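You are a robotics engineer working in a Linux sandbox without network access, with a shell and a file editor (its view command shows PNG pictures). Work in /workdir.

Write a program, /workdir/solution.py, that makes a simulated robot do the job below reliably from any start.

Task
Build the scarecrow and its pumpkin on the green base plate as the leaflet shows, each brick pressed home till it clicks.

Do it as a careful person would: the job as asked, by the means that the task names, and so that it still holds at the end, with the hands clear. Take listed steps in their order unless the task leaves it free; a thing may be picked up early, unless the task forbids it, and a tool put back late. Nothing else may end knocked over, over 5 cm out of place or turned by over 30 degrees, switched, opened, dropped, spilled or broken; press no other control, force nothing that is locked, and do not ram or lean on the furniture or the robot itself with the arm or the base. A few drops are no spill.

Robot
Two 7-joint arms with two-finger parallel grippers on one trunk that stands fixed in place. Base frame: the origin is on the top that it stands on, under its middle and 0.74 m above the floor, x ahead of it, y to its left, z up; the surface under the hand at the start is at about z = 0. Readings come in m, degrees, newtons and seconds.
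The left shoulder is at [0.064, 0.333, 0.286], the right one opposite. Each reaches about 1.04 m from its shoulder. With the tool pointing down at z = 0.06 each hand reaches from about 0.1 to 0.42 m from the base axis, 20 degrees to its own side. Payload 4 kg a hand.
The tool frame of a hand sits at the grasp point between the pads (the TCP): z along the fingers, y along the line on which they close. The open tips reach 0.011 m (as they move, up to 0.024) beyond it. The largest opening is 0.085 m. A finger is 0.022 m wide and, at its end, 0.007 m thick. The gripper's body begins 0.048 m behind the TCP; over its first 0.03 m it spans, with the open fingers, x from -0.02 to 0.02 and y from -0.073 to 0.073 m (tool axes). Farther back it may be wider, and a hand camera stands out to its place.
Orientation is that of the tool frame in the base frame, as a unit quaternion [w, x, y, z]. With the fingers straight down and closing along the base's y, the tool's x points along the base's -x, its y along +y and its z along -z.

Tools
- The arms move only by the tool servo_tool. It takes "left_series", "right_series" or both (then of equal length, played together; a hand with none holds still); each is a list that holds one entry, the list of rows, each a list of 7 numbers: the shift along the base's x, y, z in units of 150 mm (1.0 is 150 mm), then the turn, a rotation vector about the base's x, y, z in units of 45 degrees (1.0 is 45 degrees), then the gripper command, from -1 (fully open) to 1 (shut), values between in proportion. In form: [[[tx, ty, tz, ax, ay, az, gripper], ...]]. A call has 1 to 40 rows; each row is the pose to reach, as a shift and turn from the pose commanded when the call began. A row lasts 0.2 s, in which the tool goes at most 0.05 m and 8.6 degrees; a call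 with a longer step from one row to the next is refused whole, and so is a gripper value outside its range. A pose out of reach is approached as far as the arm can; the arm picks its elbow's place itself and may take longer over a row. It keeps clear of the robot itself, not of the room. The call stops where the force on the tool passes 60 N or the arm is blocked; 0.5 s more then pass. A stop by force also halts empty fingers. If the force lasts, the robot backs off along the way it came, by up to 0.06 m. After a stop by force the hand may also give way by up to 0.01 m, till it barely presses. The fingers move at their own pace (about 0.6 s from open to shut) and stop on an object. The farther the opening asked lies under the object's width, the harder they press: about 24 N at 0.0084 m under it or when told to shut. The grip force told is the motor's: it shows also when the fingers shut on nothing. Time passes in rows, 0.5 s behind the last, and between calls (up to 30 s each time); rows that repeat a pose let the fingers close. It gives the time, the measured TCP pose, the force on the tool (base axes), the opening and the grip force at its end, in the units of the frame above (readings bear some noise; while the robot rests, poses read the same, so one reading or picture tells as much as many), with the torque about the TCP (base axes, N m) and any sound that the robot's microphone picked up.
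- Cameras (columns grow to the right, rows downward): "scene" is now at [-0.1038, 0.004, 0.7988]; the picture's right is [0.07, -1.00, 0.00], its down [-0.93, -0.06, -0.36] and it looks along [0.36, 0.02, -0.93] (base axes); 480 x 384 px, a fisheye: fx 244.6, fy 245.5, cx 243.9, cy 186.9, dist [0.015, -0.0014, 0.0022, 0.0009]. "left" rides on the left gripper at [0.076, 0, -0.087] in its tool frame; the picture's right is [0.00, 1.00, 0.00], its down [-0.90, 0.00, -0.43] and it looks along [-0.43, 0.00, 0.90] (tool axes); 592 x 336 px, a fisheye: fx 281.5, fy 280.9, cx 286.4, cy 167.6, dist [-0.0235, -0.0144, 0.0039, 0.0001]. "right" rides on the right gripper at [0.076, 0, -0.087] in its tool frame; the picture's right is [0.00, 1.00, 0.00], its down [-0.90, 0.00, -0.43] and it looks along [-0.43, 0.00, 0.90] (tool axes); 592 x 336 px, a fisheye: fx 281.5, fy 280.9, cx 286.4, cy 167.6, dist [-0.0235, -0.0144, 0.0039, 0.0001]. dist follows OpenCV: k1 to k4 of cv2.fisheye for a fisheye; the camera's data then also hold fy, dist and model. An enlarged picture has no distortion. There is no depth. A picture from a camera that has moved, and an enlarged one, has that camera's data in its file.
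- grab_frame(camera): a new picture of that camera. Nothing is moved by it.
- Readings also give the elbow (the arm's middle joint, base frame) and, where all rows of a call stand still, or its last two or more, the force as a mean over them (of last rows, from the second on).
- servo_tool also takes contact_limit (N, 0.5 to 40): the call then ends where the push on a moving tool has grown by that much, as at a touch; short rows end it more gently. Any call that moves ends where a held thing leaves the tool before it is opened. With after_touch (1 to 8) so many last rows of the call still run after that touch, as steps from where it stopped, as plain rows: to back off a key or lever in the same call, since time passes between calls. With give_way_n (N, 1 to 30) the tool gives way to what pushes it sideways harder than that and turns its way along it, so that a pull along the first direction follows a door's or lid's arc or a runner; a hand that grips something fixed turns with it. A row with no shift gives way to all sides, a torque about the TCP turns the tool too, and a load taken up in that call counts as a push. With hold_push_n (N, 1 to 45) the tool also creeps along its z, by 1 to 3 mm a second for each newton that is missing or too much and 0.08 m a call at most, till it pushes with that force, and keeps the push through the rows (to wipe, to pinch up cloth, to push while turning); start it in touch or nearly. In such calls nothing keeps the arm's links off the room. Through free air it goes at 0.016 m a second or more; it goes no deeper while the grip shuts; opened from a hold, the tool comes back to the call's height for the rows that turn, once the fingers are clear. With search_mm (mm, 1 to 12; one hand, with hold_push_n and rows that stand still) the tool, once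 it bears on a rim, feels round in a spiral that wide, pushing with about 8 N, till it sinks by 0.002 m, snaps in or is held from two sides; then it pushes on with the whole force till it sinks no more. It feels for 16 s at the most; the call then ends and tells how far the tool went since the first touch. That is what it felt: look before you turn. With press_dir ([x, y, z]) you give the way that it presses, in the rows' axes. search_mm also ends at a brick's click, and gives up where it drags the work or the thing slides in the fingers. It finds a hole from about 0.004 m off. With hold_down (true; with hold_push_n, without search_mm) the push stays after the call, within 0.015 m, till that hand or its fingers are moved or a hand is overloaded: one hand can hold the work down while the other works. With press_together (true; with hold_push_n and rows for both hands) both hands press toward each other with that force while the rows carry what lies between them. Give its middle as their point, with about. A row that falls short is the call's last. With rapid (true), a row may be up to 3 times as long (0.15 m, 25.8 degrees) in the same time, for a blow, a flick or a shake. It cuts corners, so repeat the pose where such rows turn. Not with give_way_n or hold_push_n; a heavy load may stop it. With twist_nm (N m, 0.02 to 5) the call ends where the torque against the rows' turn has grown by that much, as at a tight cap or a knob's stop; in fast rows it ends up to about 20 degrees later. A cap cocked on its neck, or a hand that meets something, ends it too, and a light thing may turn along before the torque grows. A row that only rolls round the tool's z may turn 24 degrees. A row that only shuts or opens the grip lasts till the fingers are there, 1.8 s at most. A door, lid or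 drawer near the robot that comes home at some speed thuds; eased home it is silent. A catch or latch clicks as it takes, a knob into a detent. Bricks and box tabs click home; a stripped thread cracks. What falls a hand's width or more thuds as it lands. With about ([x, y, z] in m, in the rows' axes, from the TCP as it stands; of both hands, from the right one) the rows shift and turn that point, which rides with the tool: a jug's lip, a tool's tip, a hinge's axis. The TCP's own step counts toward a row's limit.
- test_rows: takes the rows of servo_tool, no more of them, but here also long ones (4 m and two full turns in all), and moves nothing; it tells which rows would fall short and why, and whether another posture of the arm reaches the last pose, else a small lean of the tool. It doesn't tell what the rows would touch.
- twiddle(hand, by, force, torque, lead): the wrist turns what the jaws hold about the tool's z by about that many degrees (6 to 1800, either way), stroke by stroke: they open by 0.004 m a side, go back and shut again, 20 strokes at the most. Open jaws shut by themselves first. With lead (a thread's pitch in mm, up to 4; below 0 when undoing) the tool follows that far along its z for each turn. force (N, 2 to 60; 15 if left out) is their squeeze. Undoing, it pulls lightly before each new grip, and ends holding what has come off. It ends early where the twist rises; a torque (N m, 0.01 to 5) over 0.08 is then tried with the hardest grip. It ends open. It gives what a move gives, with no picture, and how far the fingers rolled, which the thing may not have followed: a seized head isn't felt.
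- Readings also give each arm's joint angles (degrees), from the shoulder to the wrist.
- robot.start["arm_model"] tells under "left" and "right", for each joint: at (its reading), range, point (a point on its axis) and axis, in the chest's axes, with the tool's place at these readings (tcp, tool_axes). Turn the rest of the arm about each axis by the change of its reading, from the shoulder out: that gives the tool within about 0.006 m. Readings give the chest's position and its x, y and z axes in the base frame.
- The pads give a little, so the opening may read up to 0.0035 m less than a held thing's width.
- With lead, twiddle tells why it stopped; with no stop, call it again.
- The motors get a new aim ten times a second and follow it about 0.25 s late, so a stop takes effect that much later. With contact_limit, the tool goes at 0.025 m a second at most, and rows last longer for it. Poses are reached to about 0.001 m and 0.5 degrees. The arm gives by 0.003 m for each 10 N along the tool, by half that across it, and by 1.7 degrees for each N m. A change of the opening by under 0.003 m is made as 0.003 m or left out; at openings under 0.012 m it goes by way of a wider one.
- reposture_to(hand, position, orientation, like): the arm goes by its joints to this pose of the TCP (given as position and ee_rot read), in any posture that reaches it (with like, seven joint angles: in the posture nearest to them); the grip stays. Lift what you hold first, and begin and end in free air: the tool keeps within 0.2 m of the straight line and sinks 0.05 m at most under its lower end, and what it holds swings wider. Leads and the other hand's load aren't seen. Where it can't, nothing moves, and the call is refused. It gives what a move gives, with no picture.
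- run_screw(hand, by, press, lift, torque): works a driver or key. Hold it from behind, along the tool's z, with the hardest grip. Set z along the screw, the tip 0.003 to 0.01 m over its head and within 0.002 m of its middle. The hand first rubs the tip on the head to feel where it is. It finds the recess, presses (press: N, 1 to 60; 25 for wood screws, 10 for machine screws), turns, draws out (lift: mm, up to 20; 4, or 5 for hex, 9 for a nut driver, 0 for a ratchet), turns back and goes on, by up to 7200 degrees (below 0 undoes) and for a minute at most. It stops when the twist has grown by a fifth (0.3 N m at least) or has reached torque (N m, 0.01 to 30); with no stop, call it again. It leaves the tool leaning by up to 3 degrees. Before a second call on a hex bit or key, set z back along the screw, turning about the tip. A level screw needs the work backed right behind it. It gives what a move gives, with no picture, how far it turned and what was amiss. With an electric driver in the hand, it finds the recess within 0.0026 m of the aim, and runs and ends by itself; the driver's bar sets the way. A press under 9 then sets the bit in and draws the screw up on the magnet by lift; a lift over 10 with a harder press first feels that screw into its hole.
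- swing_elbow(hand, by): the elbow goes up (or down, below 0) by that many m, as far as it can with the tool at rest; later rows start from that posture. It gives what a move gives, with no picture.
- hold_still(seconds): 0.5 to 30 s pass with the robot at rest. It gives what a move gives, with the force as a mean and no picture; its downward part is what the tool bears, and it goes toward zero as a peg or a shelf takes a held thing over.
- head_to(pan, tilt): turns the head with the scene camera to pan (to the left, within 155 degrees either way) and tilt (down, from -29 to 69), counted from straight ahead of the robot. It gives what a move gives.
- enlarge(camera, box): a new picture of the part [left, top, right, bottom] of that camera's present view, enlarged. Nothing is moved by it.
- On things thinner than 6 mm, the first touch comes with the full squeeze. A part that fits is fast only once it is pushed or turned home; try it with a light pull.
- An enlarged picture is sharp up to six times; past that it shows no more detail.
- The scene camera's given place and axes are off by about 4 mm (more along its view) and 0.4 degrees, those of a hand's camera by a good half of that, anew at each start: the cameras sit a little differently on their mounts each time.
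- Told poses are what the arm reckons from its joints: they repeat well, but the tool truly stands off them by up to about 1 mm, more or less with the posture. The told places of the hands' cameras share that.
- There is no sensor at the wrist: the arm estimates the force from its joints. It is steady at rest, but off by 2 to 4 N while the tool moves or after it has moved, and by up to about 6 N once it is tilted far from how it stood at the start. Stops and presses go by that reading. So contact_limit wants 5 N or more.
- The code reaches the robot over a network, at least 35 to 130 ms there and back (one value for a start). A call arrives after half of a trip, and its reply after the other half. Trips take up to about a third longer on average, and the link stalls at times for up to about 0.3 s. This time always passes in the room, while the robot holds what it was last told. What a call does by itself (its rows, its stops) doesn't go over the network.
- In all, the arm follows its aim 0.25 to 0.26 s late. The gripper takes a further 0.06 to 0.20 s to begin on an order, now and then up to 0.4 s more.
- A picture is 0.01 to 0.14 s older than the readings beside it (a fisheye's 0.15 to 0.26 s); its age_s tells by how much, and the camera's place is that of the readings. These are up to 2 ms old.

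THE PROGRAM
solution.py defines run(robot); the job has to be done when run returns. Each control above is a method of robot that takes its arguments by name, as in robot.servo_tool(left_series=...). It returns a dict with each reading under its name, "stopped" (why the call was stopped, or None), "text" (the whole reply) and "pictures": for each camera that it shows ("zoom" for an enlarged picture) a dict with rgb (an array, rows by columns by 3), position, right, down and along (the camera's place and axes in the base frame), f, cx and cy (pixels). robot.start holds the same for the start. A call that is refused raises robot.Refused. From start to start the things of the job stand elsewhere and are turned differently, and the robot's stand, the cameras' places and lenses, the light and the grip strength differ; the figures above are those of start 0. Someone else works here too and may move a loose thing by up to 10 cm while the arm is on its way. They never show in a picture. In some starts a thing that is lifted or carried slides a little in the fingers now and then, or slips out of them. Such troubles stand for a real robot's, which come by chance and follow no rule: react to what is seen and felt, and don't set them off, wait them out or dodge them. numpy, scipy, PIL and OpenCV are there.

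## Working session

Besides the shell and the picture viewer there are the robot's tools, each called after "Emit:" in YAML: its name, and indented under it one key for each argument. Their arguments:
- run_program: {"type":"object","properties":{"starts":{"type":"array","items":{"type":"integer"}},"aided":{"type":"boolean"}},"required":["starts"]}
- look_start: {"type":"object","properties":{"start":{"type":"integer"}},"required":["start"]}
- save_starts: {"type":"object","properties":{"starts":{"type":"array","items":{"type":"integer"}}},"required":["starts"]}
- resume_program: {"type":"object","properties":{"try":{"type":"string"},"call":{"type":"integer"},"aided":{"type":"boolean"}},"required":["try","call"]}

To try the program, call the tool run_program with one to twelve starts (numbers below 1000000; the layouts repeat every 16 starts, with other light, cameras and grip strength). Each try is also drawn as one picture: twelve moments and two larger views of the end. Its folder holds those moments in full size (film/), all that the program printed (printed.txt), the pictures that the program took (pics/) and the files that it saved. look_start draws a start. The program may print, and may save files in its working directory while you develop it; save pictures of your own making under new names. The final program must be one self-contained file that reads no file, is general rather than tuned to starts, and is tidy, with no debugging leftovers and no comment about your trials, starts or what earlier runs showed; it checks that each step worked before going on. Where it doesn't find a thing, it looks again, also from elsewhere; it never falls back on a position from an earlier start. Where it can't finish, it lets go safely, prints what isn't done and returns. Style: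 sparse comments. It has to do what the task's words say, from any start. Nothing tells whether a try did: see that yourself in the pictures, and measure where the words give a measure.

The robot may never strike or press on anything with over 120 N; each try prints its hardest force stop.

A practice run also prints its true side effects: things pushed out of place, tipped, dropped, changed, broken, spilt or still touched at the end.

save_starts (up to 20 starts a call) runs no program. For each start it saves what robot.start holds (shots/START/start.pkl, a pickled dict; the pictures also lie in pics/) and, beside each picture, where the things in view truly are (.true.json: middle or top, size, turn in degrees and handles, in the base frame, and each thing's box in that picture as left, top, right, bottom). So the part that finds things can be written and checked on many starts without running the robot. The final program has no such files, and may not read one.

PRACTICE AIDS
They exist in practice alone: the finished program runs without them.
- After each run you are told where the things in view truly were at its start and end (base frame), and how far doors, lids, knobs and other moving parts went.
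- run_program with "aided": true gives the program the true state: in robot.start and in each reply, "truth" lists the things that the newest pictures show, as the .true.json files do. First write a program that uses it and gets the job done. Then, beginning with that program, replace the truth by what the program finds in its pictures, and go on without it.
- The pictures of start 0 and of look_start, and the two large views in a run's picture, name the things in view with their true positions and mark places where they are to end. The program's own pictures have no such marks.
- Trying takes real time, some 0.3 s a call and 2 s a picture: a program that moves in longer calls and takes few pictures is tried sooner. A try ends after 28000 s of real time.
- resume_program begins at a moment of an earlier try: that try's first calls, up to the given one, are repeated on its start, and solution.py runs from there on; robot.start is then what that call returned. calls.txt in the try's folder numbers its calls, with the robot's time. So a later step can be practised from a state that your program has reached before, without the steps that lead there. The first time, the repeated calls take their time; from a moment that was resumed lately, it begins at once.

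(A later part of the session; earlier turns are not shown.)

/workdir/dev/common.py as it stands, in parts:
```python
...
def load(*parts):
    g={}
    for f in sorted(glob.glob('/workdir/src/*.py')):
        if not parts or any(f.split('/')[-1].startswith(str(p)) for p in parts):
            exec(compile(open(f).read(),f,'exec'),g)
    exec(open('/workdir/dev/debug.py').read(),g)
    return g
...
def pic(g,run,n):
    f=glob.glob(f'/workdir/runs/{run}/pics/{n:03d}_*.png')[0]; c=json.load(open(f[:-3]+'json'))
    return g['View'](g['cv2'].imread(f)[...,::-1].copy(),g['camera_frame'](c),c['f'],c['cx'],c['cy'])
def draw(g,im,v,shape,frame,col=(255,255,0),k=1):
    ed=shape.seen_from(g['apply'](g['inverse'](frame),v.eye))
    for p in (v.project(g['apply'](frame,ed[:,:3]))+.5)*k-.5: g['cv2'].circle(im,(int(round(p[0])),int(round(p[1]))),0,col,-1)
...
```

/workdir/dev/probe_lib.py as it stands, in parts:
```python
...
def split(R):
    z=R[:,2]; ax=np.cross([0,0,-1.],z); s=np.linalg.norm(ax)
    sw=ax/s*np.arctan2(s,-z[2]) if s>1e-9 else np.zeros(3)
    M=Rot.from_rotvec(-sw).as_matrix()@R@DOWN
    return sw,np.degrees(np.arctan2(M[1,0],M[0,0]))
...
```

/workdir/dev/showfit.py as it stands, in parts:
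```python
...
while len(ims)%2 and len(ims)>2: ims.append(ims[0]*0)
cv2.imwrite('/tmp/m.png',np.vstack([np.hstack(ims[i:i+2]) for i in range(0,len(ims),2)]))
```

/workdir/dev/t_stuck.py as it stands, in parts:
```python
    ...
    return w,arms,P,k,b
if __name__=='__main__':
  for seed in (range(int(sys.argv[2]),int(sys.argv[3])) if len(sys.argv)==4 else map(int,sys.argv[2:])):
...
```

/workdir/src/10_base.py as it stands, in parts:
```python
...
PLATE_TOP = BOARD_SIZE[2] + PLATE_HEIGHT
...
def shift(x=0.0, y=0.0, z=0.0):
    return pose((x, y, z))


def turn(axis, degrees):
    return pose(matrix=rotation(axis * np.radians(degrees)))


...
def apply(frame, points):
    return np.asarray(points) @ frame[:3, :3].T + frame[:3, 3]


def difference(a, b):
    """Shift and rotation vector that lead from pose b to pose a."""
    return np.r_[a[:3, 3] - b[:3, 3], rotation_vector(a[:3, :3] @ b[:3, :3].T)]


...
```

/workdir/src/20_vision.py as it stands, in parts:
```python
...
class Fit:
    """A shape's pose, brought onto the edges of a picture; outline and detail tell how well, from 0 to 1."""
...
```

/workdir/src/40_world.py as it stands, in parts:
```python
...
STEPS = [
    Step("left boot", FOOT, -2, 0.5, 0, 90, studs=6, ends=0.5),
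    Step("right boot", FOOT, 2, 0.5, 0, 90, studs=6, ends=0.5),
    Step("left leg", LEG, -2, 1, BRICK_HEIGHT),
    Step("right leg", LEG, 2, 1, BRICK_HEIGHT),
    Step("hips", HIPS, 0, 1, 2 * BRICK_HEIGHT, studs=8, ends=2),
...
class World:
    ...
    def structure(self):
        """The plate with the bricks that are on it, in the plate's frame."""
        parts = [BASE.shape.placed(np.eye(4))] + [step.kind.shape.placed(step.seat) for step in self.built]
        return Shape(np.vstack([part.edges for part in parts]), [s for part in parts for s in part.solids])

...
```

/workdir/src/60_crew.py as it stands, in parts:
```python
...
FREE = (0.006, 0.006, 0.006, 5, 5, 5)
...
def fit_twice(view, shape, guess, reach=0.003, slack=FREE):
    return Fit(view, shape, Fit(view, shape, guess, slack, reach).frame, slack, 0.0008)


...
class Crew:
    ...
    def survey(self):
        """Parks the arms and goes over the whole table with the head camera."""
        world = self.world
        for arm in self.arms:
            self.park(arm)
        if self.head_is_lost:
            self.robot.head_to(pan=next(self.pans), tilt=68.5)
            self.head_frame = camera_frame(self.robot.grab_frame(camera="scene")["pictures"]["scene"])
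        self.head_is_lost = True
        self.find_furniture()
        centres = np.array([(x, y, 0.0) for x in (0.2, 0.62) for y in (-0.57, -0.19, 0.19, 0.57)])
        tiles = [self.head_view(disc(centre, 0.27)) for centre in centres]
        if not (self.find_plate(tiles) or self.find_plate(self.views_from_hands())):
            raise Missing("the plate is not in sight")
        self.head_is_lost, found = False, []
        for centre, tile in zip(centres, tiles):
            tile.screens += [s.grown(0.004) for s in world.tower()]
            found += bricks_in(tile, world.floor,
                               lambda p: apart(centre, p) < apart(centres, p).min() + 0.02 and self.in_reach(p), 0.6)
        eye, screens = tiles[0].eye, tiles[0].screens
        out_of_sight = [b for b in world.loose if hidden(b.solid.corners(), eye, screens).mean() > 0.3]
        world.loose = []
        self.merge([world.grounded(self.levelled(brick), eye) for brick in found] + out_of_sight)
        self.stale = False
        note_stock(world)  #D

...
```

```bash
cd /workdir; ls runs/049_start2005 ; sed -n '440,520p' runs/049_start2005/calls.txt | cut -c1-200; ls runs/049_start2005/pics | wc -l; cat dev/common.py
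```

```text
calls.txt
film
film.png
pics
printed.txt
solution.py
440 680.3 s test_rows
441 682.3 s servo_tool
442 682.5 s enlarge
443 685.1 s test_rows
444 687.2 s servo_tool
445 694.1 s reposture_to
446 699.4 s reposture_to
447 699.6 s enlarge
448 700.0 s enlarge
449 700.7 s enlarge
450 701.1 s enlarge
451 701.3 s enlarge
452 701.5 s enlarge
453 701.6 s enlarge
454 701.7 s enlarge
455 701.9 s enlarge
456 702.0 s enlarge
457 702.2 s enlarge
458 702.3 s enlarge
459 719.5 s reposture_to
460 719.6 s test_rows
461 721.7 s servo_tool
462 721.8 s enlarge
463 724.6 s test_rows
464 726.6 s servo_tool
465 740.0 s reposture_to
466 740.2 s enlarge
467 740.7 s enlarge
468 741.3 s enlarge
469 741.7 s enlarge
470 741.9 s enlarge
471 742.1 s enlarge
472 742.2 s enlarge
473 742.3 s enlarge
474 742.5 s enlarge
475 742.6 s enlarge
476 742.8 s enlarge
477 742.9 s enlarge
478 764.0 s reposture_to
479 764.2 s test_rows
480 766.2 s servo_tool
481 766.4 s enlarge
482 769.2 s test_rows
483 771.3 s servo_tool
484 793.9 s reposture_to
485 794.0 s enlarge
486 794.5 s enlarge
487 795.1 s enlarge
488 795.5 s enlarge
489 795.7 s enlarge
490 795.9 s enlarge
491 796.0 s enlarge
492 796.2 s enlarge
493 796.4 s enlarge
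494 796.5 s enlarge
495 796.6 s enlarge
496 796.8 s enlarge
497 812.9 s reposture_to
498 813.0 s test_rows
499 815.1 s servo_tool
500 815.3 s enlarge
501 818.1 s test_rows
502 820.2 s servo_tool
503 834.6 s reposture_to
504 834.7 s enlarge
505 835.2 s enlarge
506 835.8 s enlarge
507 836.3 s enlarge
508 836.5 s enlarge
509 836.6 s enlarge
510 836.7 s enlarge
511 836.9 s enlarge
512 837.0 s enlarge
513 837.2 s enlarge
514 837.4 s enlarge
515 837.5 s enlarge
516 858.0 s reposture_to
517 858.2 s test_rows
518 860.2 s servo_tool
519 860.4 s enlarge
520 863.4 s test_rows
638
import sys,glob,pickle,time,json
def load(*parts):
    g={}
    for f in sorted(glob.glob('/workdir/src/*.py')):
        if not parts or any(f.split('/')[-1].startswith(str(p)) for p in parts):
            exec(compile(open(f).read(),f,'exec'),g)
    exec(open('/workdir/dev/debug.py').read(),g)
    return g
NAMES={'green base plate':'BASE','brown two-by-three brick':'FOOT','blue two-by-two brick':'LEG','blue two-by-six brick':'HIPS','red two-by-four brick':'CHEST','red two-by-eight brick':'ARMS','yellow two-by-two brick':'HAND','orange round brick':'ROUND','black two-by-four building plate':'BRIM','black two-by-two brick':'HAT'}
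import re,os
def truth(run,when='start'):
    "parse 'truly' line kept in runs/<run>/truth.txt, else shots"
    start=int(run.split('start')[1]); out={}
    for c in ('scene','left','right'):
        t=json.load(open(f'/workdir/shots/{start%16}/pics/000_{c}.true.json')); t=t if isinstance(t,list) else t['things']
        for x in t:
            if 'size' in x: out[(x['name'],tuple(x['centre']))]=x
    return list(out.values())
def pic(g,run,n):
    f=glob.glob(f'/workdir/runs/{run}/pics/{n:03d}_*.png')[0]; c=json.load(open(f[:-3]+'json'))
    return g['View'](g['cv2'].imread(f)[...,::-1].copy(),g['camera_frame'](c),c['f'],c['cx'],c['cy'])
def draw(g,im,v,shape,frame,col=(255,255,0),k=1):
    ed=shape.seen_from(g['apply'](g['inverse'](frame),v.eye))
    for p in (v.project(g['apply'](frame,ed[:,:3]))+.5)*k-.5: g['cv2'].circle(im,(int(round(p[0])),int(round(p[1]))),0,col,-1)
def true_world(g,i):
    "World from saved truth; tilted bricks get leaned over the nearest board edge"
    import numpy as np
    class R: pass
    r=R(); r.start=pickle.load(open(f'/workdir/shots/{i}/start.pkl','rb'))
    arms=[g['Arm'](r,h,None) for h in('left','right')]
    w=g['World']([a.chain.shoulder for a in arms]); T=truth(f'start{i}')
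    shift,turn,Z=g['shift'],g['turn'],g['Z']
    fr=lambda x,z=0: shift(*x['centre'][:2],z)@turn(Z,x['yaw'])
    w.board=shift(.325,-.23)@turn(Z,-90); w.leaflet=shift(.57,-.23)@turn(Z,-90)
    for x in T:
        if 'board' in x['name']: w.board=fr(x)
        if 'leaflet' in x['name']: w.leaflet=fr(x)@shift(y=-.02)
        if 'green' in x['name']: w.plate=fr(x,.0154)
    w.bin=w.board@shift(.505,-.02)
    for x in T:
        if x['name'] in NAMES and 'green' not in x['name']:
            k=g[NAMES[x['name']]]; p=g['apply'](g['inverse'](w.board),x['centre'])
            j=(np.abs(p[:2])-[.33,.105]).argmax(); out=w.board[:3,j]*np.sign(p[j])
            A=turn(np.cross(Z,out),x['tilt'])@turn(Z,x['yaw'])
            w.loose.append(g['Brick'](k,g['pose'](x['centre'],A[:3,:3])@g['inverse'](k.hull.frame)))
            b=w.loose[-1]; b.frame=shift(z=x['foot_top_z'][0]-g['apply'](b.frame,k.body.corners())[:,2].min())@b.frame
    return w,arms
class Replay:
    "stands in for the robot: hands out the recorded replies of a run in order"
    class Refused(Exception): pass
    def __init__(s,run):
        import cv2
        s.dir=glob.glob(f'/workdir/runs/{run}*')[0]; s.log=[]
        with open(s.dir+'/calls.pkl','rb') as f:
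            while True:
                try: s.log.append(pickle.load(f))
                except EOFError: break
        s.files=[f for f in sorted(glob.glob(s.dir+'/pics/*.png'),key=lambda f:int(os.path.basename(f).split('_')[0])) if not os.path.basename(f).startswith('000')]
        s.start=s.log[0][2]; s.n=0; k=0
        for c,p in s.start['pictures'].items():
            f=f'{s.dir}/pics/000_{c}.png'
            if os.path.exists(f): p['rgb']=cv2.imread(f)[...,::-1].copy()
        for name,kw,r in s.log[1:]:
            if isinstance(r,dict):
                for p in r['pictures'].values(): p['file']=s.files[k]; k+=1
    def reply(s,n):
        import cv2
        r=s.log[n][2]
        if not isinstance(r,dict): raise s.Refused(r)
        for p in r['pictures'].values(): p['rgb']=cv2.imread(p['file'])[...,::-1].copy()
        return r
    def __getattr__(s,k):
        def f(**kw):
            s.n+=1
            assert s.log[s.n][0]==k,(s.n,s.log[s.n][0],k)
            return s.reply(s.n)
        return f
def job_at(g,n):
    d=pickle.load(open(f'/tmp/world_{n}.pkl','rb'))
    class R: start=d['start']
    J=g['Job'](R); w=J.world
    for k in ('plate','board','leaflet','bin'): setattr(w,k,d[k])
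    w.built=g['STEPS'][:d['built']]; K={k.name:k for k in g['KINDS']}
    w.loose=[g['Brick'](K[k],f,m) for k,f,m in d['loose']]
    for a,x in zip(J.arms,d['arms']): a.aim,a.reply,a.parked,a.calibrated,a.lens.correction,a.lens.white,a.opening=x
    J.head_frame,J.head.correction,J.head.white=d['head']
    return J
```

View /workdir/runs/049_start2005/film.png

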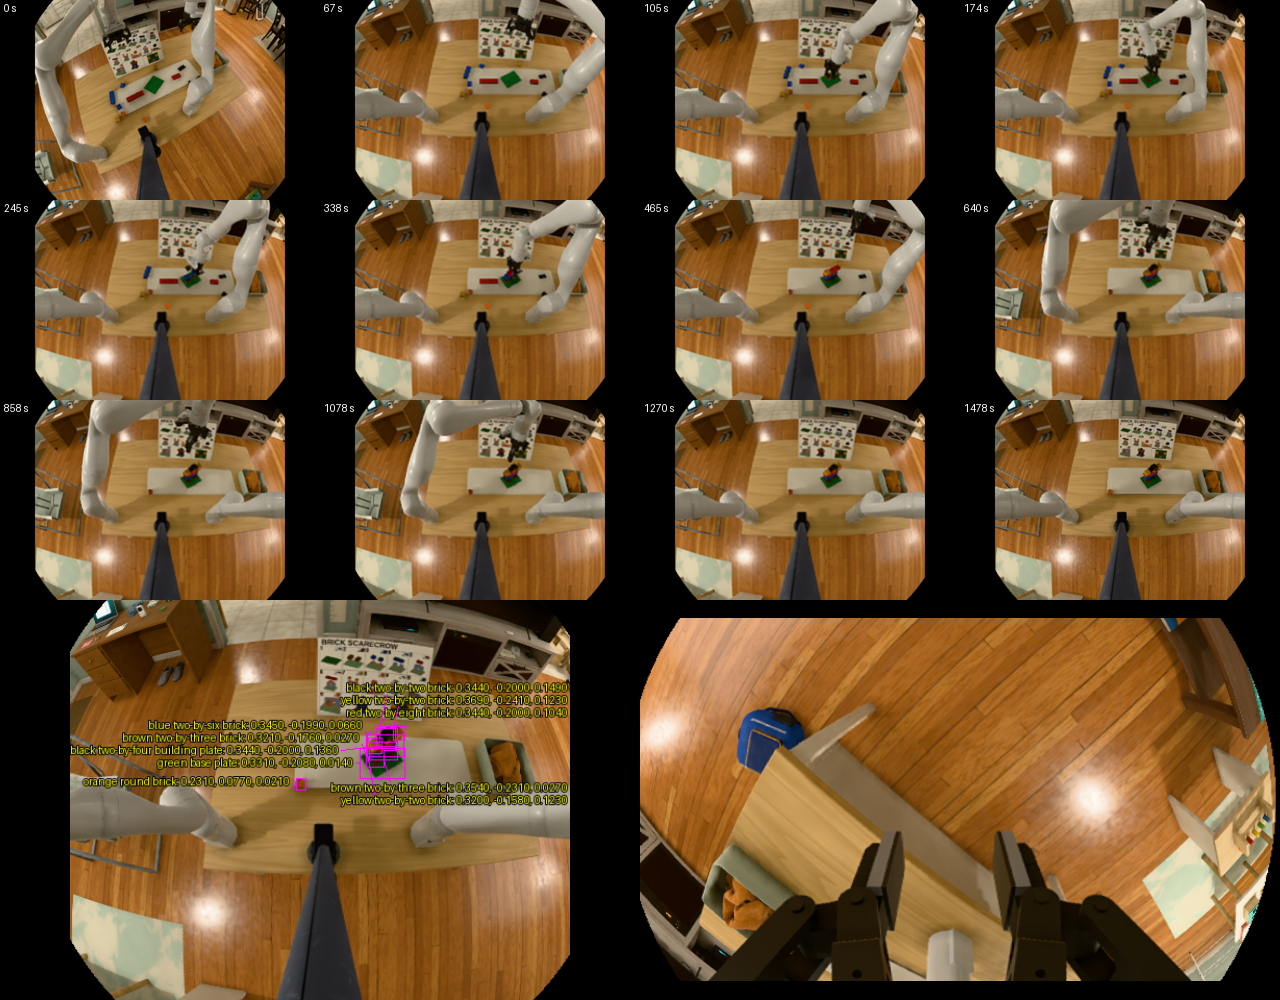

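```bash
cd /workdir; cat > dev/fpics.py <<'E'
"fpics.py RUN call...: pictures of a run without calls.pkl"
import sys,glob,os,cv2,numpy as np
def index(run):
    d=glob.glob(f'/workdir/runs/{run}*')[0]
    calls=[l.split() for l in open(d+'/calls.txt') if l[0].isdigit()]
    files=[f for f in sorted(glob.glob(d+'/pics/*.png'),key=lambda f:int(os.path.basename(f).split('_')[0])) if not os.path.basename(f).startswith('000')]
    ns=[int(c[0]) for c in calls if c[3] in('enlarge','grab_frame','head_to')]
    return ns,files
if __name__=='__main__':
    ns,files=index(sys.argv[1]); print(len(ns),len(files),files[:4],ns[:4]); ims=[]
    for n in map(int,sys.argv[2:]):
        f=files[ns.index(n)]; print(n,f); im=cv2.resize(cv2.imread(f),(500,500)); cv2.putText(im,str(n),(5,20),0,.7,(0,0,255),2); ims.append(im)
    while len(ims)%3 and len(ims)>3: ims.append(ims[0]*0)
    cv2.imwrite('/tmp/m.png',np.vstack([np.hstack(ims[i:i+3]) for i in range(0,len(ims),3)]))
E
head -12 runs/049_start2005/calls.txt; ls runs/049_start2005/pics | head -14; sed -n '395,442p' runs/049_start2005/calls.txt | tr '\n' ';'; python3 dev/fpics.py 049_start2005 442 462 481
```

```text
1 10.8 s reposture_to
2 10.9 s test_rows
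3 12.8 s servo_tool
4 20.8 s reposture_to
5 22.3 s head_to
6 22.4 s grab_frame
7 22.6 s enlarge
8 23.2 s enlarge
9 23.9 s enlarge
10 24.3 s enlarge
11 24.5 s enlarge
12 24.7 s enlarge
000_left.json
000_left.png
000_right.json
000_right.png
000_scene.json
000_scene.png
008_scene.json
008_scene.png
009_zoom.json
009_zoom.png
010_zoom.json
010_zoom.png
011_zoom.json
011_zoom.png
395 579.1 s servo_tool;396 580.8 s servo_tool;397 582.0 s servo_tool;398 582.3 s test_rows;399 588.4 s servo_tool;400 593.4 s servo_tool;401 595.0 s servo_tool;402 595.2 s enlarge;403 596.9 s servo_tool;404 597.1 s enlarge;405 598.6 s servo_tool;406 600.6 s servo_tool;407 602.6 s servo_tool;408 603.7 s servo_tool;409 604.7 s servo_tool;410 605.7 s servo_tool;411 606.8 s servo_tool;412 607.6 s servo_tool;413 607.7 s enlarge;414 608.8 s servo_tool;415 610.8 s servo_tool;416 612.4 s servo_tool;417 615.4 s test_rows;418 618.0 s servo_tool;419 630.0 s reposture_to;420 639.8 s reposture_to;421 639.9 s test_rows;422 642.0 s servo_tool;423 642.1 s enlarge;424 645.2 s test_rows;425 647.2 s servo_tool;426 661.9 s reposture_to;427 662.0 s enlarge;428 662.5 s enlarge;429 663.1 s enlarge;430 663.5 s enlarge;431 663.8 s enlarge;432 663.9 s enlarge;433 664.0 s enlarge;434 664.2 s enlarge;435 664.3 s enlarge;436 664.5 s enlarge;437 664.6 s enlarge;438 664.7 s enlarge;439 680.2 s reposture_to;440 680.3 s test_rows;441 682.3 s servo_tool;442 682.5 s enlarge;317 316 ['/workdir/runs/049_start2005/pics/008_scene.png', '/workdir/runs/049_start2005/pics/009_zoom.png', '/workdir/runs/049_start2005/pics/010_zoom.png', '/workdir/runs/049_start2005/pics/011_zoom.png'] [5, 6, 7, 8]
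442 /workdir/runs/049_start2005/pics/492_zoom.png
462 /workdir/runs/049_start2005/pics/512_zoom.png
481 /workdir/runs/049_start2005/pics/532_zoom.png
```

```bash
cd /workdir; sed -i "s/,'head_to')/)/" dev/fpics.py; python3 dev/fpics.py 049_start2005 423 442 462 481 500 519
```

```text
316 316 ['/workdir/runs/049_start2005/pics/008_scene.png', '/workdir/runs/049_start2005/pics/009_zoom.png', '/workdir/runs/049_start2005/pics/010_zoom.png', '/workdir/runs/049_start2005/pics/011_zoom.png'] [6, 7, 8, 9]
423 /workdir/runs/049_start2005/pics/466_zoom.png
442 /workdir/runs/049_start2005/pics/486_zoom.png
462 /workdir/runs/049_start2005/pics/508_zoom.png
481 /workdir/runs/049_start2005/pics/528_zoom.png
500 /workdir/runs/049_start2005/pics/548_zoom.png
519 /workdir/runs/049_start2005/pics/568_zoom.png
```

View /tmp/m.png

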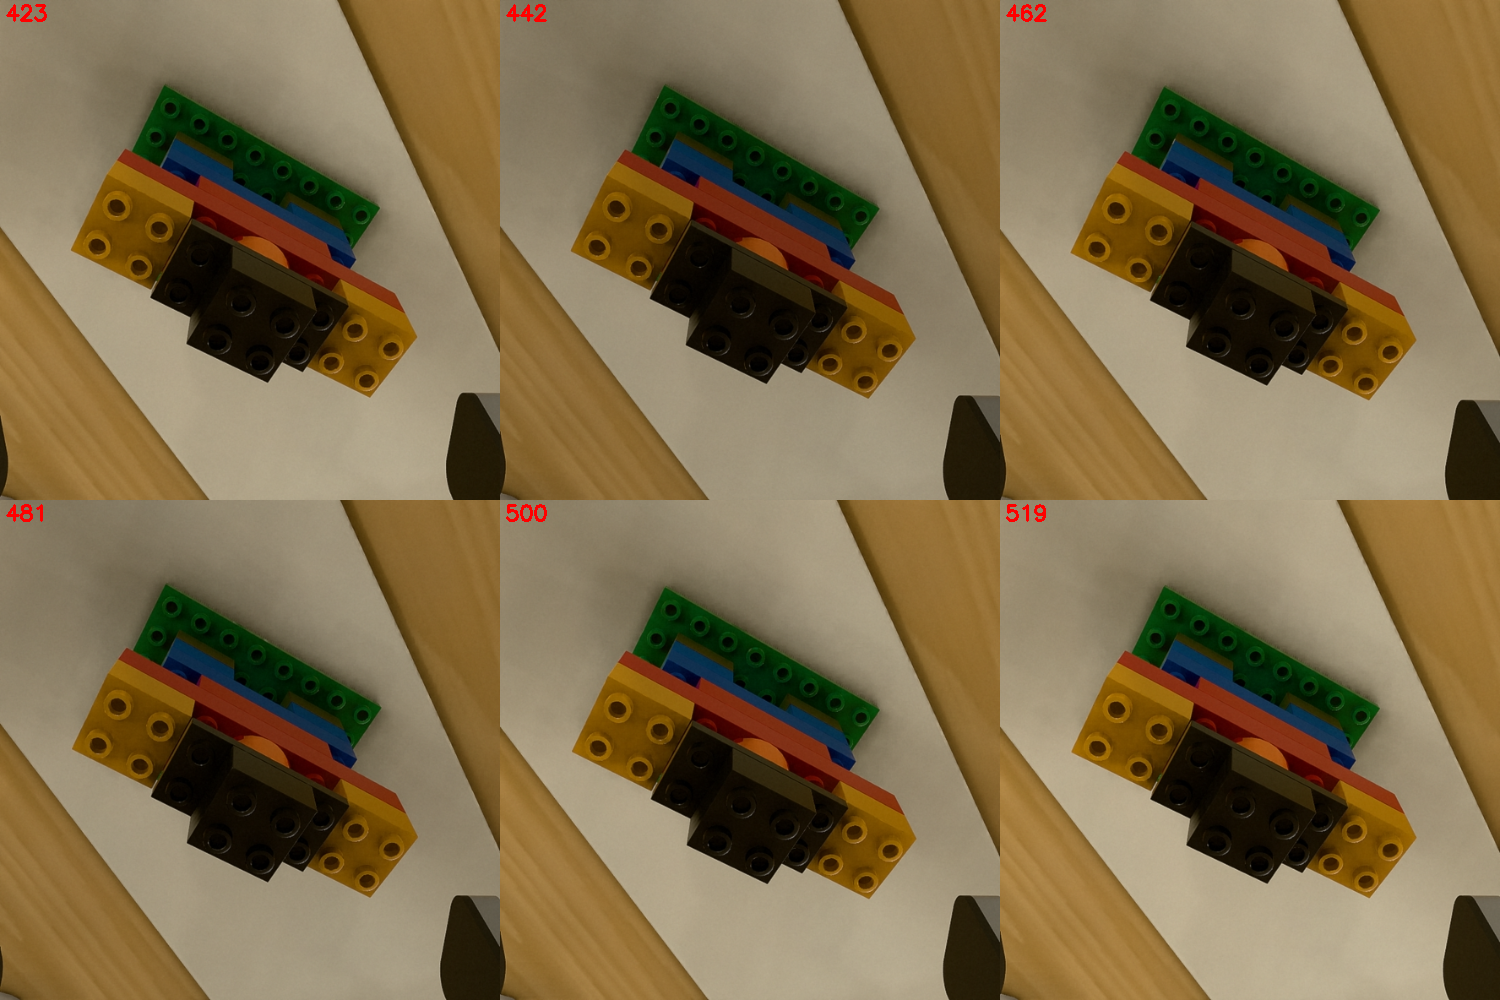

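```bash
cd /workdir; export OMP_NUM_THREADS=1 OPENBLAS_NUM_THREADS=1; cat > /tmp/t.py <<'E'
import sys; sys.path.insert(0,'/workdir/dev')
from common import *
g=load(); globals().update(g)
w=World([]); w.built=STEPS[:-1]; w.plate=shift(.331,-.208,PLATE_TOP)@turn(Z,-59)
print(apply(w.plate,[0,.016,0]))
ims=[]
for n in (466,486,508):
    v=pic(g,'049_start2005',n); sh=w.structure()
    f=fit_twice(v,sh,w.plate); print(n,f.outline,f.detail,f.agreement,difference(f.frame,w.plate)*[1e3,1e3,1e3,57,57,57])
    for reach in (.005,.008):
        q=fit_twice(v,sh,Fit(v,sh,w.plate,FREE,reach).frame); print('  ',reach,q.outline,q.detail,q.agreement,difference(q.frame,w.plate)*[1e3,1e3,1e3,57,57,57])
    if n==466:
      for fr in (w.plate,f.frame,q.frame):
        im=cv2.resize(v.rgb[...,::-1],None,fx=2,fy=2); draw(g,im,v,sh,fr,(0,255,255),2); ims.append(im[150:1000,120:1050])
cv2.imwrite('/tmp/m.png',np.hstack(ims[:2]))
E
python3 /tmp/t.py
```

```text
[ 0.34471468 -0.19975939  0.0154    ]
466 0.5760583133044676 0.315116875640258 0.40209735486166115 [-0.24605208  2.83974251 -2.4673324   1.15471094  0.20662546 -0.54348208]
   0.005 0.7841921286511929 0.7921247636029809 0.786836340301789 [-0.11585554  2.74938823 -2.11201321  0.15764015 -0.36448461 -0.25389494]
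   0.008 0.7842066513673128 0.7921396213091743 0.7868509746812666 [-0.11588816  2.74935785 -2.11198716  0.15761471 -0.36447742 -0.25390764]
486 0.5776019802095445 0.3075781516987544 0.3975860945356844 [-0.05932757  3.05982678 -2.34103991  1.16654525  0.22169264 -0.55498804]
   0.005 0.7861571280244034 0.7890370239844327 0.787117093344413 [ 0.04351289  2.96133853 -2.17206302  0.1405449  -0.38554581 -0.24817317]
   0.008 0.7861688756159728 0.7890021577139795 0.7871133029819749 [ 0.04350929  2.96132428 -2.17202537  0.1405411  -0.38553494 -0.24817814]
508 0.7747572249642868 0.8034910042697226 0.7843351513994321 [-0.01174593  2.59240269 -2.12517804  0.15877249 -0.39241904 -0.23651577]
   0.005 0.777306265418834 0.8042837133898655 0.7862987480758444 [-0.01029258  2.58688447 -2.13474308  0.15254273 -0.39601872 -0.23384155]
   0.008 0.7773055986158057 0.8042869164503915 0.7862993712273344 [-0.0103492   2.58682651 -2.13473909  0.15252807 -0.39598723 -0.23383402]
```

View /tmp/m.png

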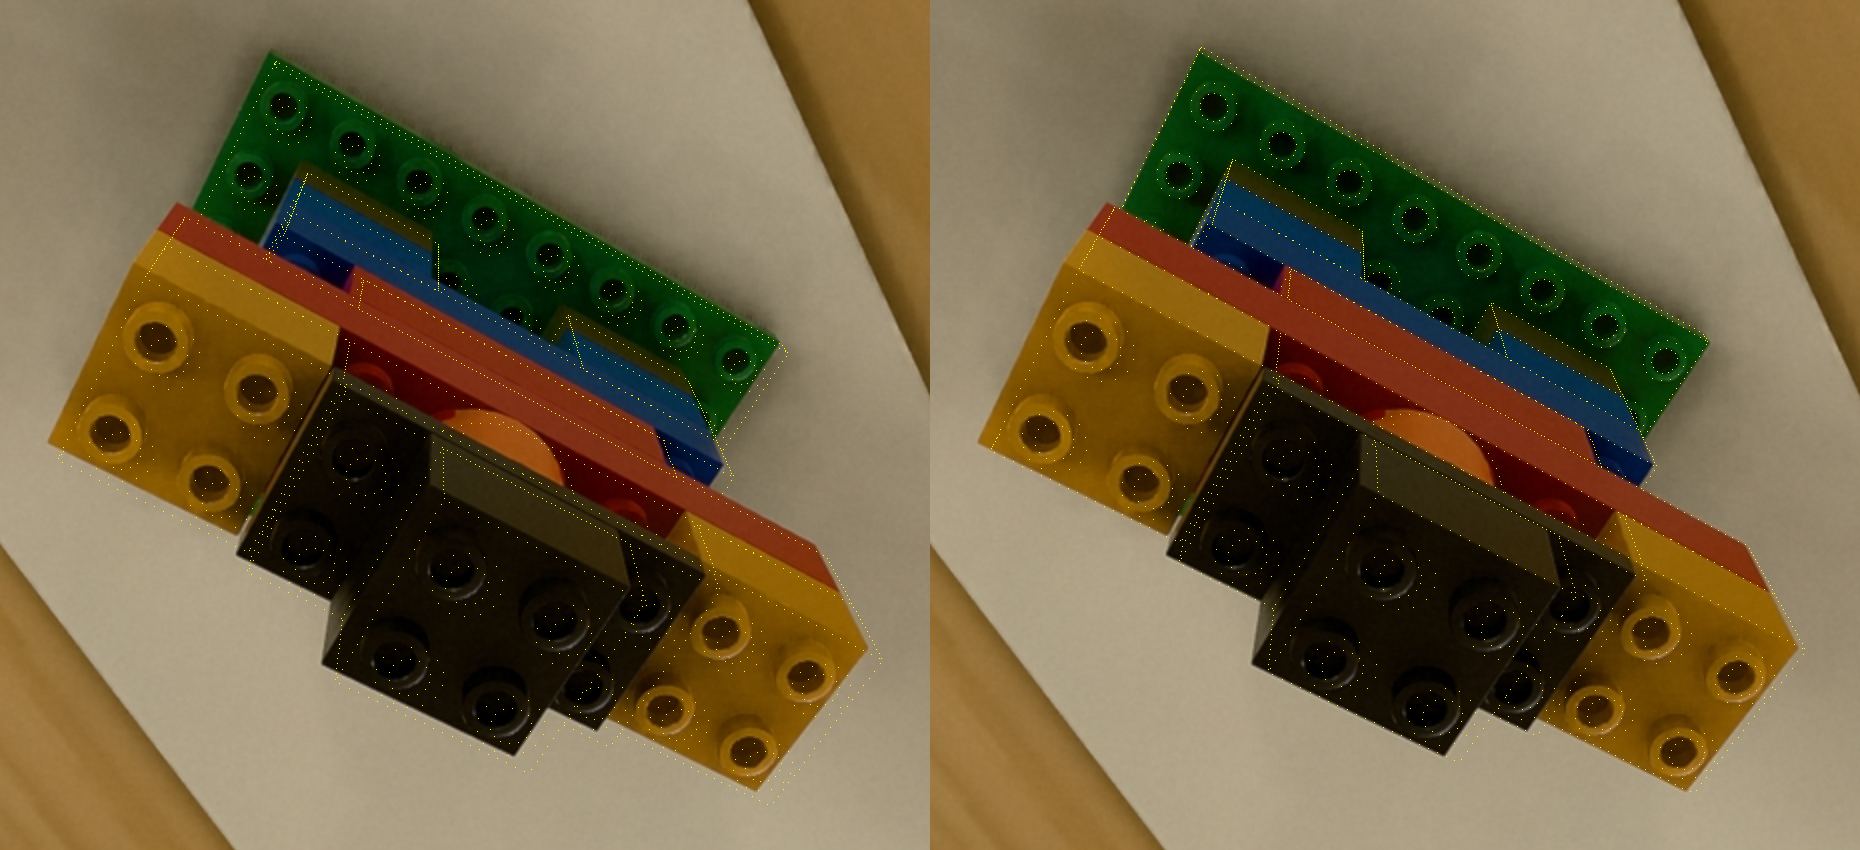

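```bash
cd /workdir; awk '{printf "%s:%s:%s ", $1,int($2),substr($4,1,3)} END{print ""}' runs/049_start2002/calls.txt | cut -c1-4200 | tail -c 2600; python3 - <<'E'
import sys; sys.path.insert(0,'/workdir/dev')
from fpics import *
ns,files=index('049_start2002'); print([n for n in ns if 140<n<330])
E
```

```text
nl 148:247:tes 149:248:ser 150:250:ser 151:251:ser 152:253:ser 153:253:tes 154:255:ser 155:255:enl 156:257:ser 157:257:enl 158:258:ser 159:260:ser 160:261:ser 161:262:ser 162:263:ser 163:264:ser 164:265:ser 165:265:enl 166:266:ser 167:268:ser 168:269:ser 169:270:ser 170:270:tes 171:272:ser 172:273:ser 173:274:ser 174:275:ser 175:276:ser 176:277:ser 177:278:ser 178:279:ser 179:280:ser 180:281:ser 181:282:ser 182:283:ser 183:284:ser 184:284:ser 185:286:ser 186:288:ser 187:289:ser 188:289:tes 189:290:ser 190:292:ser 191:293:ser 192:294:ser 193:295:ser 194:295:ser 195:296:ser 196:297:ser 197:298:ser 198:299:ser 199:300:ser 200:301:ser 201:302:ser 202:303:ser 203:305:ser 204:307:ser 205:307:ser 206:307:tes 207:309:ser 208:310:ser 209:311:ser 210:312:ser 211:313:ser 212:314:ser 213:315:ser 214:316:ser 215:317:ser 216:318:ser 217:319:ser 218:320:ser 219:321:ser 220:322:ser 221:324:ser 222:324:tes 223:327:ser 224:336:rep 225:336:tes 226:339:ser 227:339:enl 228:342:ser 229:342:tes 230:344:ser 231:345:ser 232:346:ser 233:347:ser 234:348:ser 235:349:ser 236:350:ser 237:351:ser 238:352:ser 239:353:ser 240:354:ser 241:355:ser 242:356:ser 243:357:ser 244:358:ser 245:359:ser 246:361:ser 247:362:ser 248:362:tes 249:363:ser 250:365:ser 251:366:ser 252:367:ser 253:368:ser 254:369:ser 255:370:ser 256:371:ser 257:372:ser 258:372:ser 259:373:ser 260:374:ser 261:375:ser 262:376:ser 263:377:ser 264:379:ser 265:381:ser 266:381:ser 267:382:tes 268:383:ser 269:385:ser 270:386:ser 271:386:ser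 272:387:ser 273:388:ser 274:389:ser 275:390:ser 276:391:ser 277:392:ser 278:393:ser 279:394:ser 280:395:ser 281:396:ser 282:398:ser 283:399:ser 284:400:tes 285:402:ser 286:404:rep 287:404:tes 288:406:ser 289:406:enl 290:408:tes 291:411:ser 292:423:rep 293:423:tes 294:426:ser 295:426:enl 296:428:tes 297:429:ser 298:431:ser 299:432:ser 300:433:ser 301:434:ser 302:434:enl 303:438:tes 304:441:ser 305:458:rep 306:458:tes 307:461:ser 308:461:enl 309:463:tes 310:464:ser 311:466:ser 312:467:ser 313:468:ser 314:468:tes 315:472:ser 316:472:enl 317:473:ser 318:474:enl 319:475:ser 320:477:ser 321:478:ser 322:478:ser 323:479:ser 324:480:ser 325:481:ser 326:482:ser 327:482:enl 328:483:ser 329:485:ser 330:486:ser 331:486:tes 332:489:ser 333:500:rep 334:500:tes 335:503:ser 336:503:enl 337:505:tes 338:506:ser 339:507:ser 340:508:ser 341:509:ser 342:510:tes 343:512:ser 344:512:enl 345:514:ser 346:514:enl 347:515:ser 348:517:ser 349:518:ser 350:519:ser 351:520:ser 352:521:ser 353:522:ser 354:522:enl 355:524:ser 356:526:ser 357:527:ser 358:528:ser 359:528:ser 360:529:ser 361:531:ser 362:531:enl 363:532:ser 364:
[147, 155, 157, 165, 227, 289, 295, 302, 308, 316, 318, 327]
```

```bash
cd /workdir; cat > solution.py <<'E'
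def run(robot):
    s = robot.start
    print(s.get("heard"), s["right_position"], s["right_wrist_force"], s["left_position"], s["left_wrist_force"])
E
python3 dev/fpics.py 049_start2002 157 165 227
```

```text
77 77 ['/workdir/runs/049_start2002/pics/010_scene.png', '/workdir/runs/049_start2002/pics/011_zoom.png', '/workdir/runs/049_start2002/pics/012_zoom.png', '/workdir/runs/049_start2002/pics/013_zoom.png'] [8, 9, 10, 11]
157 /workdir/runs/049_start2002/pics/182_zoom.png
165 /workdir/runs/049_start2002/pics/190_zoom.png
227 /workdir/runs/049_start2002/pics/257_zoom.png
```

Emit:
resume_program:
  try: "049_start2002"
  call: 163

```text
start 2002: the program ran to its end; ended at 264 s after 0 calls; force stops 0; side effects: scarecrow is still touched; picture: runs/050_start2002/film.png
truly, at the start (base frame, m): green base plate middle [0.323, -0.24, 0.014], turned 93.0 degrees; brown two-by-three brick middle [0.136, -0.468, 0.012], turned -3.0 degrees; brown two-by-three brick middle [0.186, -0.387, 0.012], turned -79.0 degrees; blue two-by-two brick middle [0.453, 0.035, 0.016], turned 152.0 degrees; blue two-by-two brick middle [0.374, 0.122, 0.016], turned 51.0 degrees; blue two-by-six brick middle [0.401, -0.059, 0.021], turned -129.0 degrees; red two-by-four brick middle [0.437, -0.429, 0.019], turned 178.0 degrees; red two-by-eight brick middle [0.31, -0.048, 0.021], turned 90.0 degrees; yellow two-by-two brick middle [0.344, -0.341, 0.021], turned 13.0 degrees; yellow two-by-two brick middle [0.167, -0.079, 0.012], turned -130.0 degrees; orange round brick middle [0.238, -0.075, 0.021], turned -132.0 degrees; black two-by-four building plate middle [0.331, -0.542, 0.014], turned 111.0 degrees; black two-by-two brick middle [0.246, -0.579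, 0.016], turned -77.0 degrees; orange round brick middle [0.131, 0.031, 0.012], turned 46.0 degrees; scarecrow leaflet middle [0.588, -0.165, 0.133], turned -88.0 degrees; orange t-shirt middle [0.317, -0.742, 0.033], its own corners (two of the hem, then the upper outer ends) [[0.262, -0.773, 0.006], [0.273, -0.707, 0.006], [0.298, -0.658, 0.008], [0.344, -0.766, 0.005]], the middle of its top edge [0.317, -0.68, 0.031], 21% lying open
truly, at the end (base frame, m): green base plate middle [0.322, -0.24, 0.014], turned 93.0 degrees; brown two-by-three brick middle [0.312, -0.209, 0.027], turned 3.0 degrees; brown two-by-three brick middle [0.316, -0.273, 0.027], turned 3.0 degrees; blue two-by-two brick middle [0.304, -0.209, 0.046], turned 93.0 degrees; blue two-by-two brick middle [0.308, -0.273, 0.046], turned 93.0 degrees; blue two-by-six brick middle [0.306, -0.241, 0.066], turned -87.0 degrees; red two-by-four brick middle [0.437, -0.429, 0.019], turned 178.0 degrees; red two-by-eight brick middle [0.31, -0.048, 0.021], turned 90.0 degrees; yellow two-by-two brick middle [0.344, -0.341, 0.021], turned 13.0 degrees; yellow two-by-two brick middle [0.167, -0.079, 0.012], turned -130.0 degrees; orange round brick middle [0.238, -0.075, 0.021], turned -132.0 degrees; black two-by-four building plate middle [0.331, -0.542, 0.014], turned 111.0 degrees; black two-by-two brick middle [0.246, -0.579, 0.016], turned -77.0 degrees; orange round brick middle [0.131, 0.031, 0.012], turned 46.0 degrees; brick play board middle [0.325, -0.23, 0.005], turned -90.0 degrees; scarecrow leaflet middle [0.588, -0.165, 0.133], turned -88.0 degrees
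None [0.3059, -0.241, 0.0844] [0.5, -0.1, 20.4] [-0.2936, 0.6836, 0.3499] [-0.3, 0.7, -3.5]
```

View /tmp/m.png

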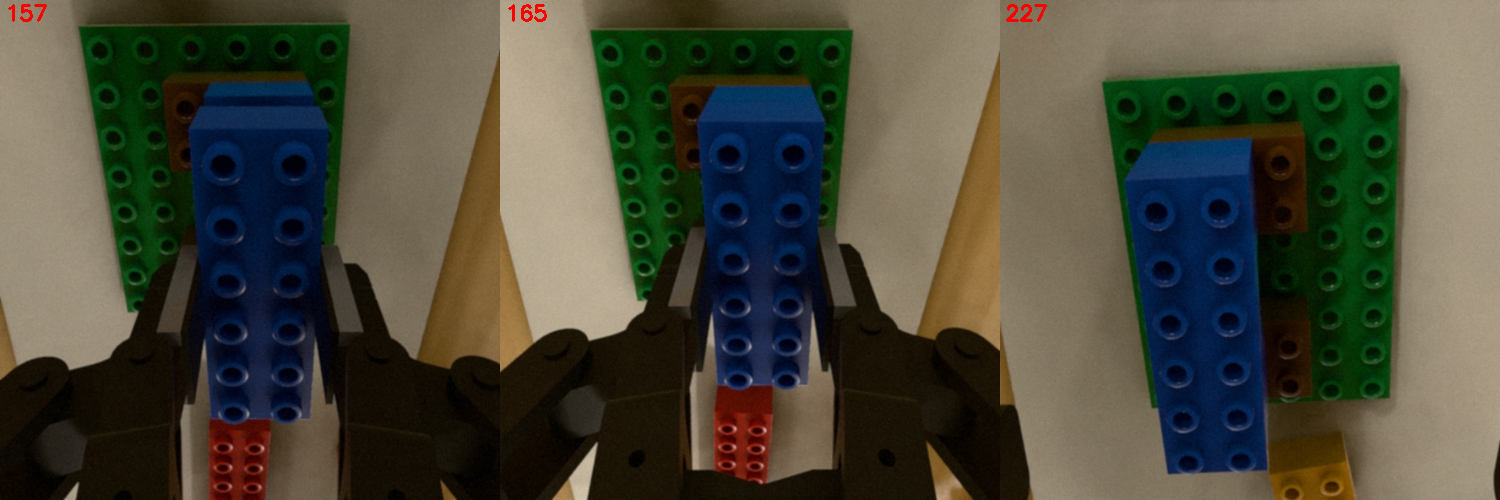

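```bash
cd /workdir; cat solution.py
```

```text
def run(robot):
    s = robot.start
    print(s.get("heard"), s["right_position"], s["right_wrist_force"], s["left_position"], s["left_wrist_force"])
```

Emit:
resume_program:
  try: "049_start2002"
  call: 164

```text
start 2002: the program ran to its end; ended at 266 s after 0 calls; force stops 0; side effects: scarecrow is still touched; picture: runs/051_start2002/film.png
truly, at the start (base frame, m): green base plate middle [0.323, -0.24, 0.014], turned 93.0 degrees; brown two-by-three brick middle [0.136, -0.468, 0.012], turned -3.0 degrees; brown two-by-three brick middle [0.186, -0.387, 0.012], turned -79.0 degrees; blue two-by-two brick middle [0.453, 0.035, 0.016], turned 152.0 degrees; blue two-by-two brick middle [0.374, 0.122, 0.016], turned 51.0 degrees; blue two-by-six brick middle [0.401, -0.059, 0.021], turned -129.0 degrees; red two-by-four brick middle [0.437, -0.429, 0.019], turned 178.0 degrees; red two-by-eight brick middle [0.31, -0.048, 0.021], turned 90.0 degrees; yellow two-by-two brick middle [0.344, -0.341, 0.021], turned 13.0 degrees; yellow two-by-two brick middle [0.167, -0.079, 0.012], turned -130.0 degrees; orange round brick middle [0.238, -0.075, 0.021], turned -132.0 degrees; black two-by-four building plate middle [0.331, -0.542, 0.014], turned 111.0 degrees; black two-by-two brick middle [0.246, -0.579, 0.016], turned -77.0 degrees; orange round brick middle [0.131, 0.031, 0.012], turned 46.0 degrees; scarecrow leaflet middle [0.588, -0.165, 0.133], turned -88.0 degrees; orange t-shirt middle [0.317, -0.742, 0.033], its own corners (two of the hem, then the upper outer ends) [[0.262, -0.773, 0.006], [0.273, -0.707, 0.006], [0.298, -0.658, 0.008], [0.344, -0.766, 0.005]],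 the middle of its top edge [0.317, -0.68, 0.031], 21% lying open
truly, at the end (base frame, m): green base plate middle [0.322, -0.24, 0.014], turned 93.0 degrees; brown two-by-three brick middle [0.316, -0.273, 0.027], turned 3.0 degrees; blue two-by-two brick middle [0.308, -0.273, 0.046], turned 93.0 degrees; blue two-by-six brick middle [0.306, -0.241, 0.066], turned -87.0 degrees; red two-by-four brick middle [0.437, -0.429, 0.019], turned 178.0 degrees; red two-by-eight brick middle [0.31, -0.048, 0.021], turned 90.0 degrees; yellow two-by-two brick middle [0.344, -0.341, 0.021], turned 13.0 degrees; yellow two-by-two brick middle [0.167, -0.079, 0.012], turned -130.0 degrees; orange round brick middle [0.238, -0.075, 0.021], turned -132.0 degrees; black two-by-four building plate middle [0.331, -0.542, 0.014], turned 111.0 degrees; orange round brick middle [0.131, 0.031, 0.012], turned 46.0 degrees; brick play board middle [0.325, -0.23, 0.005], turned -90.0 degrees; scarecrow leaflet middle [0.588, -0.165, 0.133], turned -88.0 degrees
None [0.3054, -0.2411, 0.0842] [0.5, 0.0, 20.4] [-0.2936, 0.6836, 0.3499] [-0.3, 0.7, -3.4]
```

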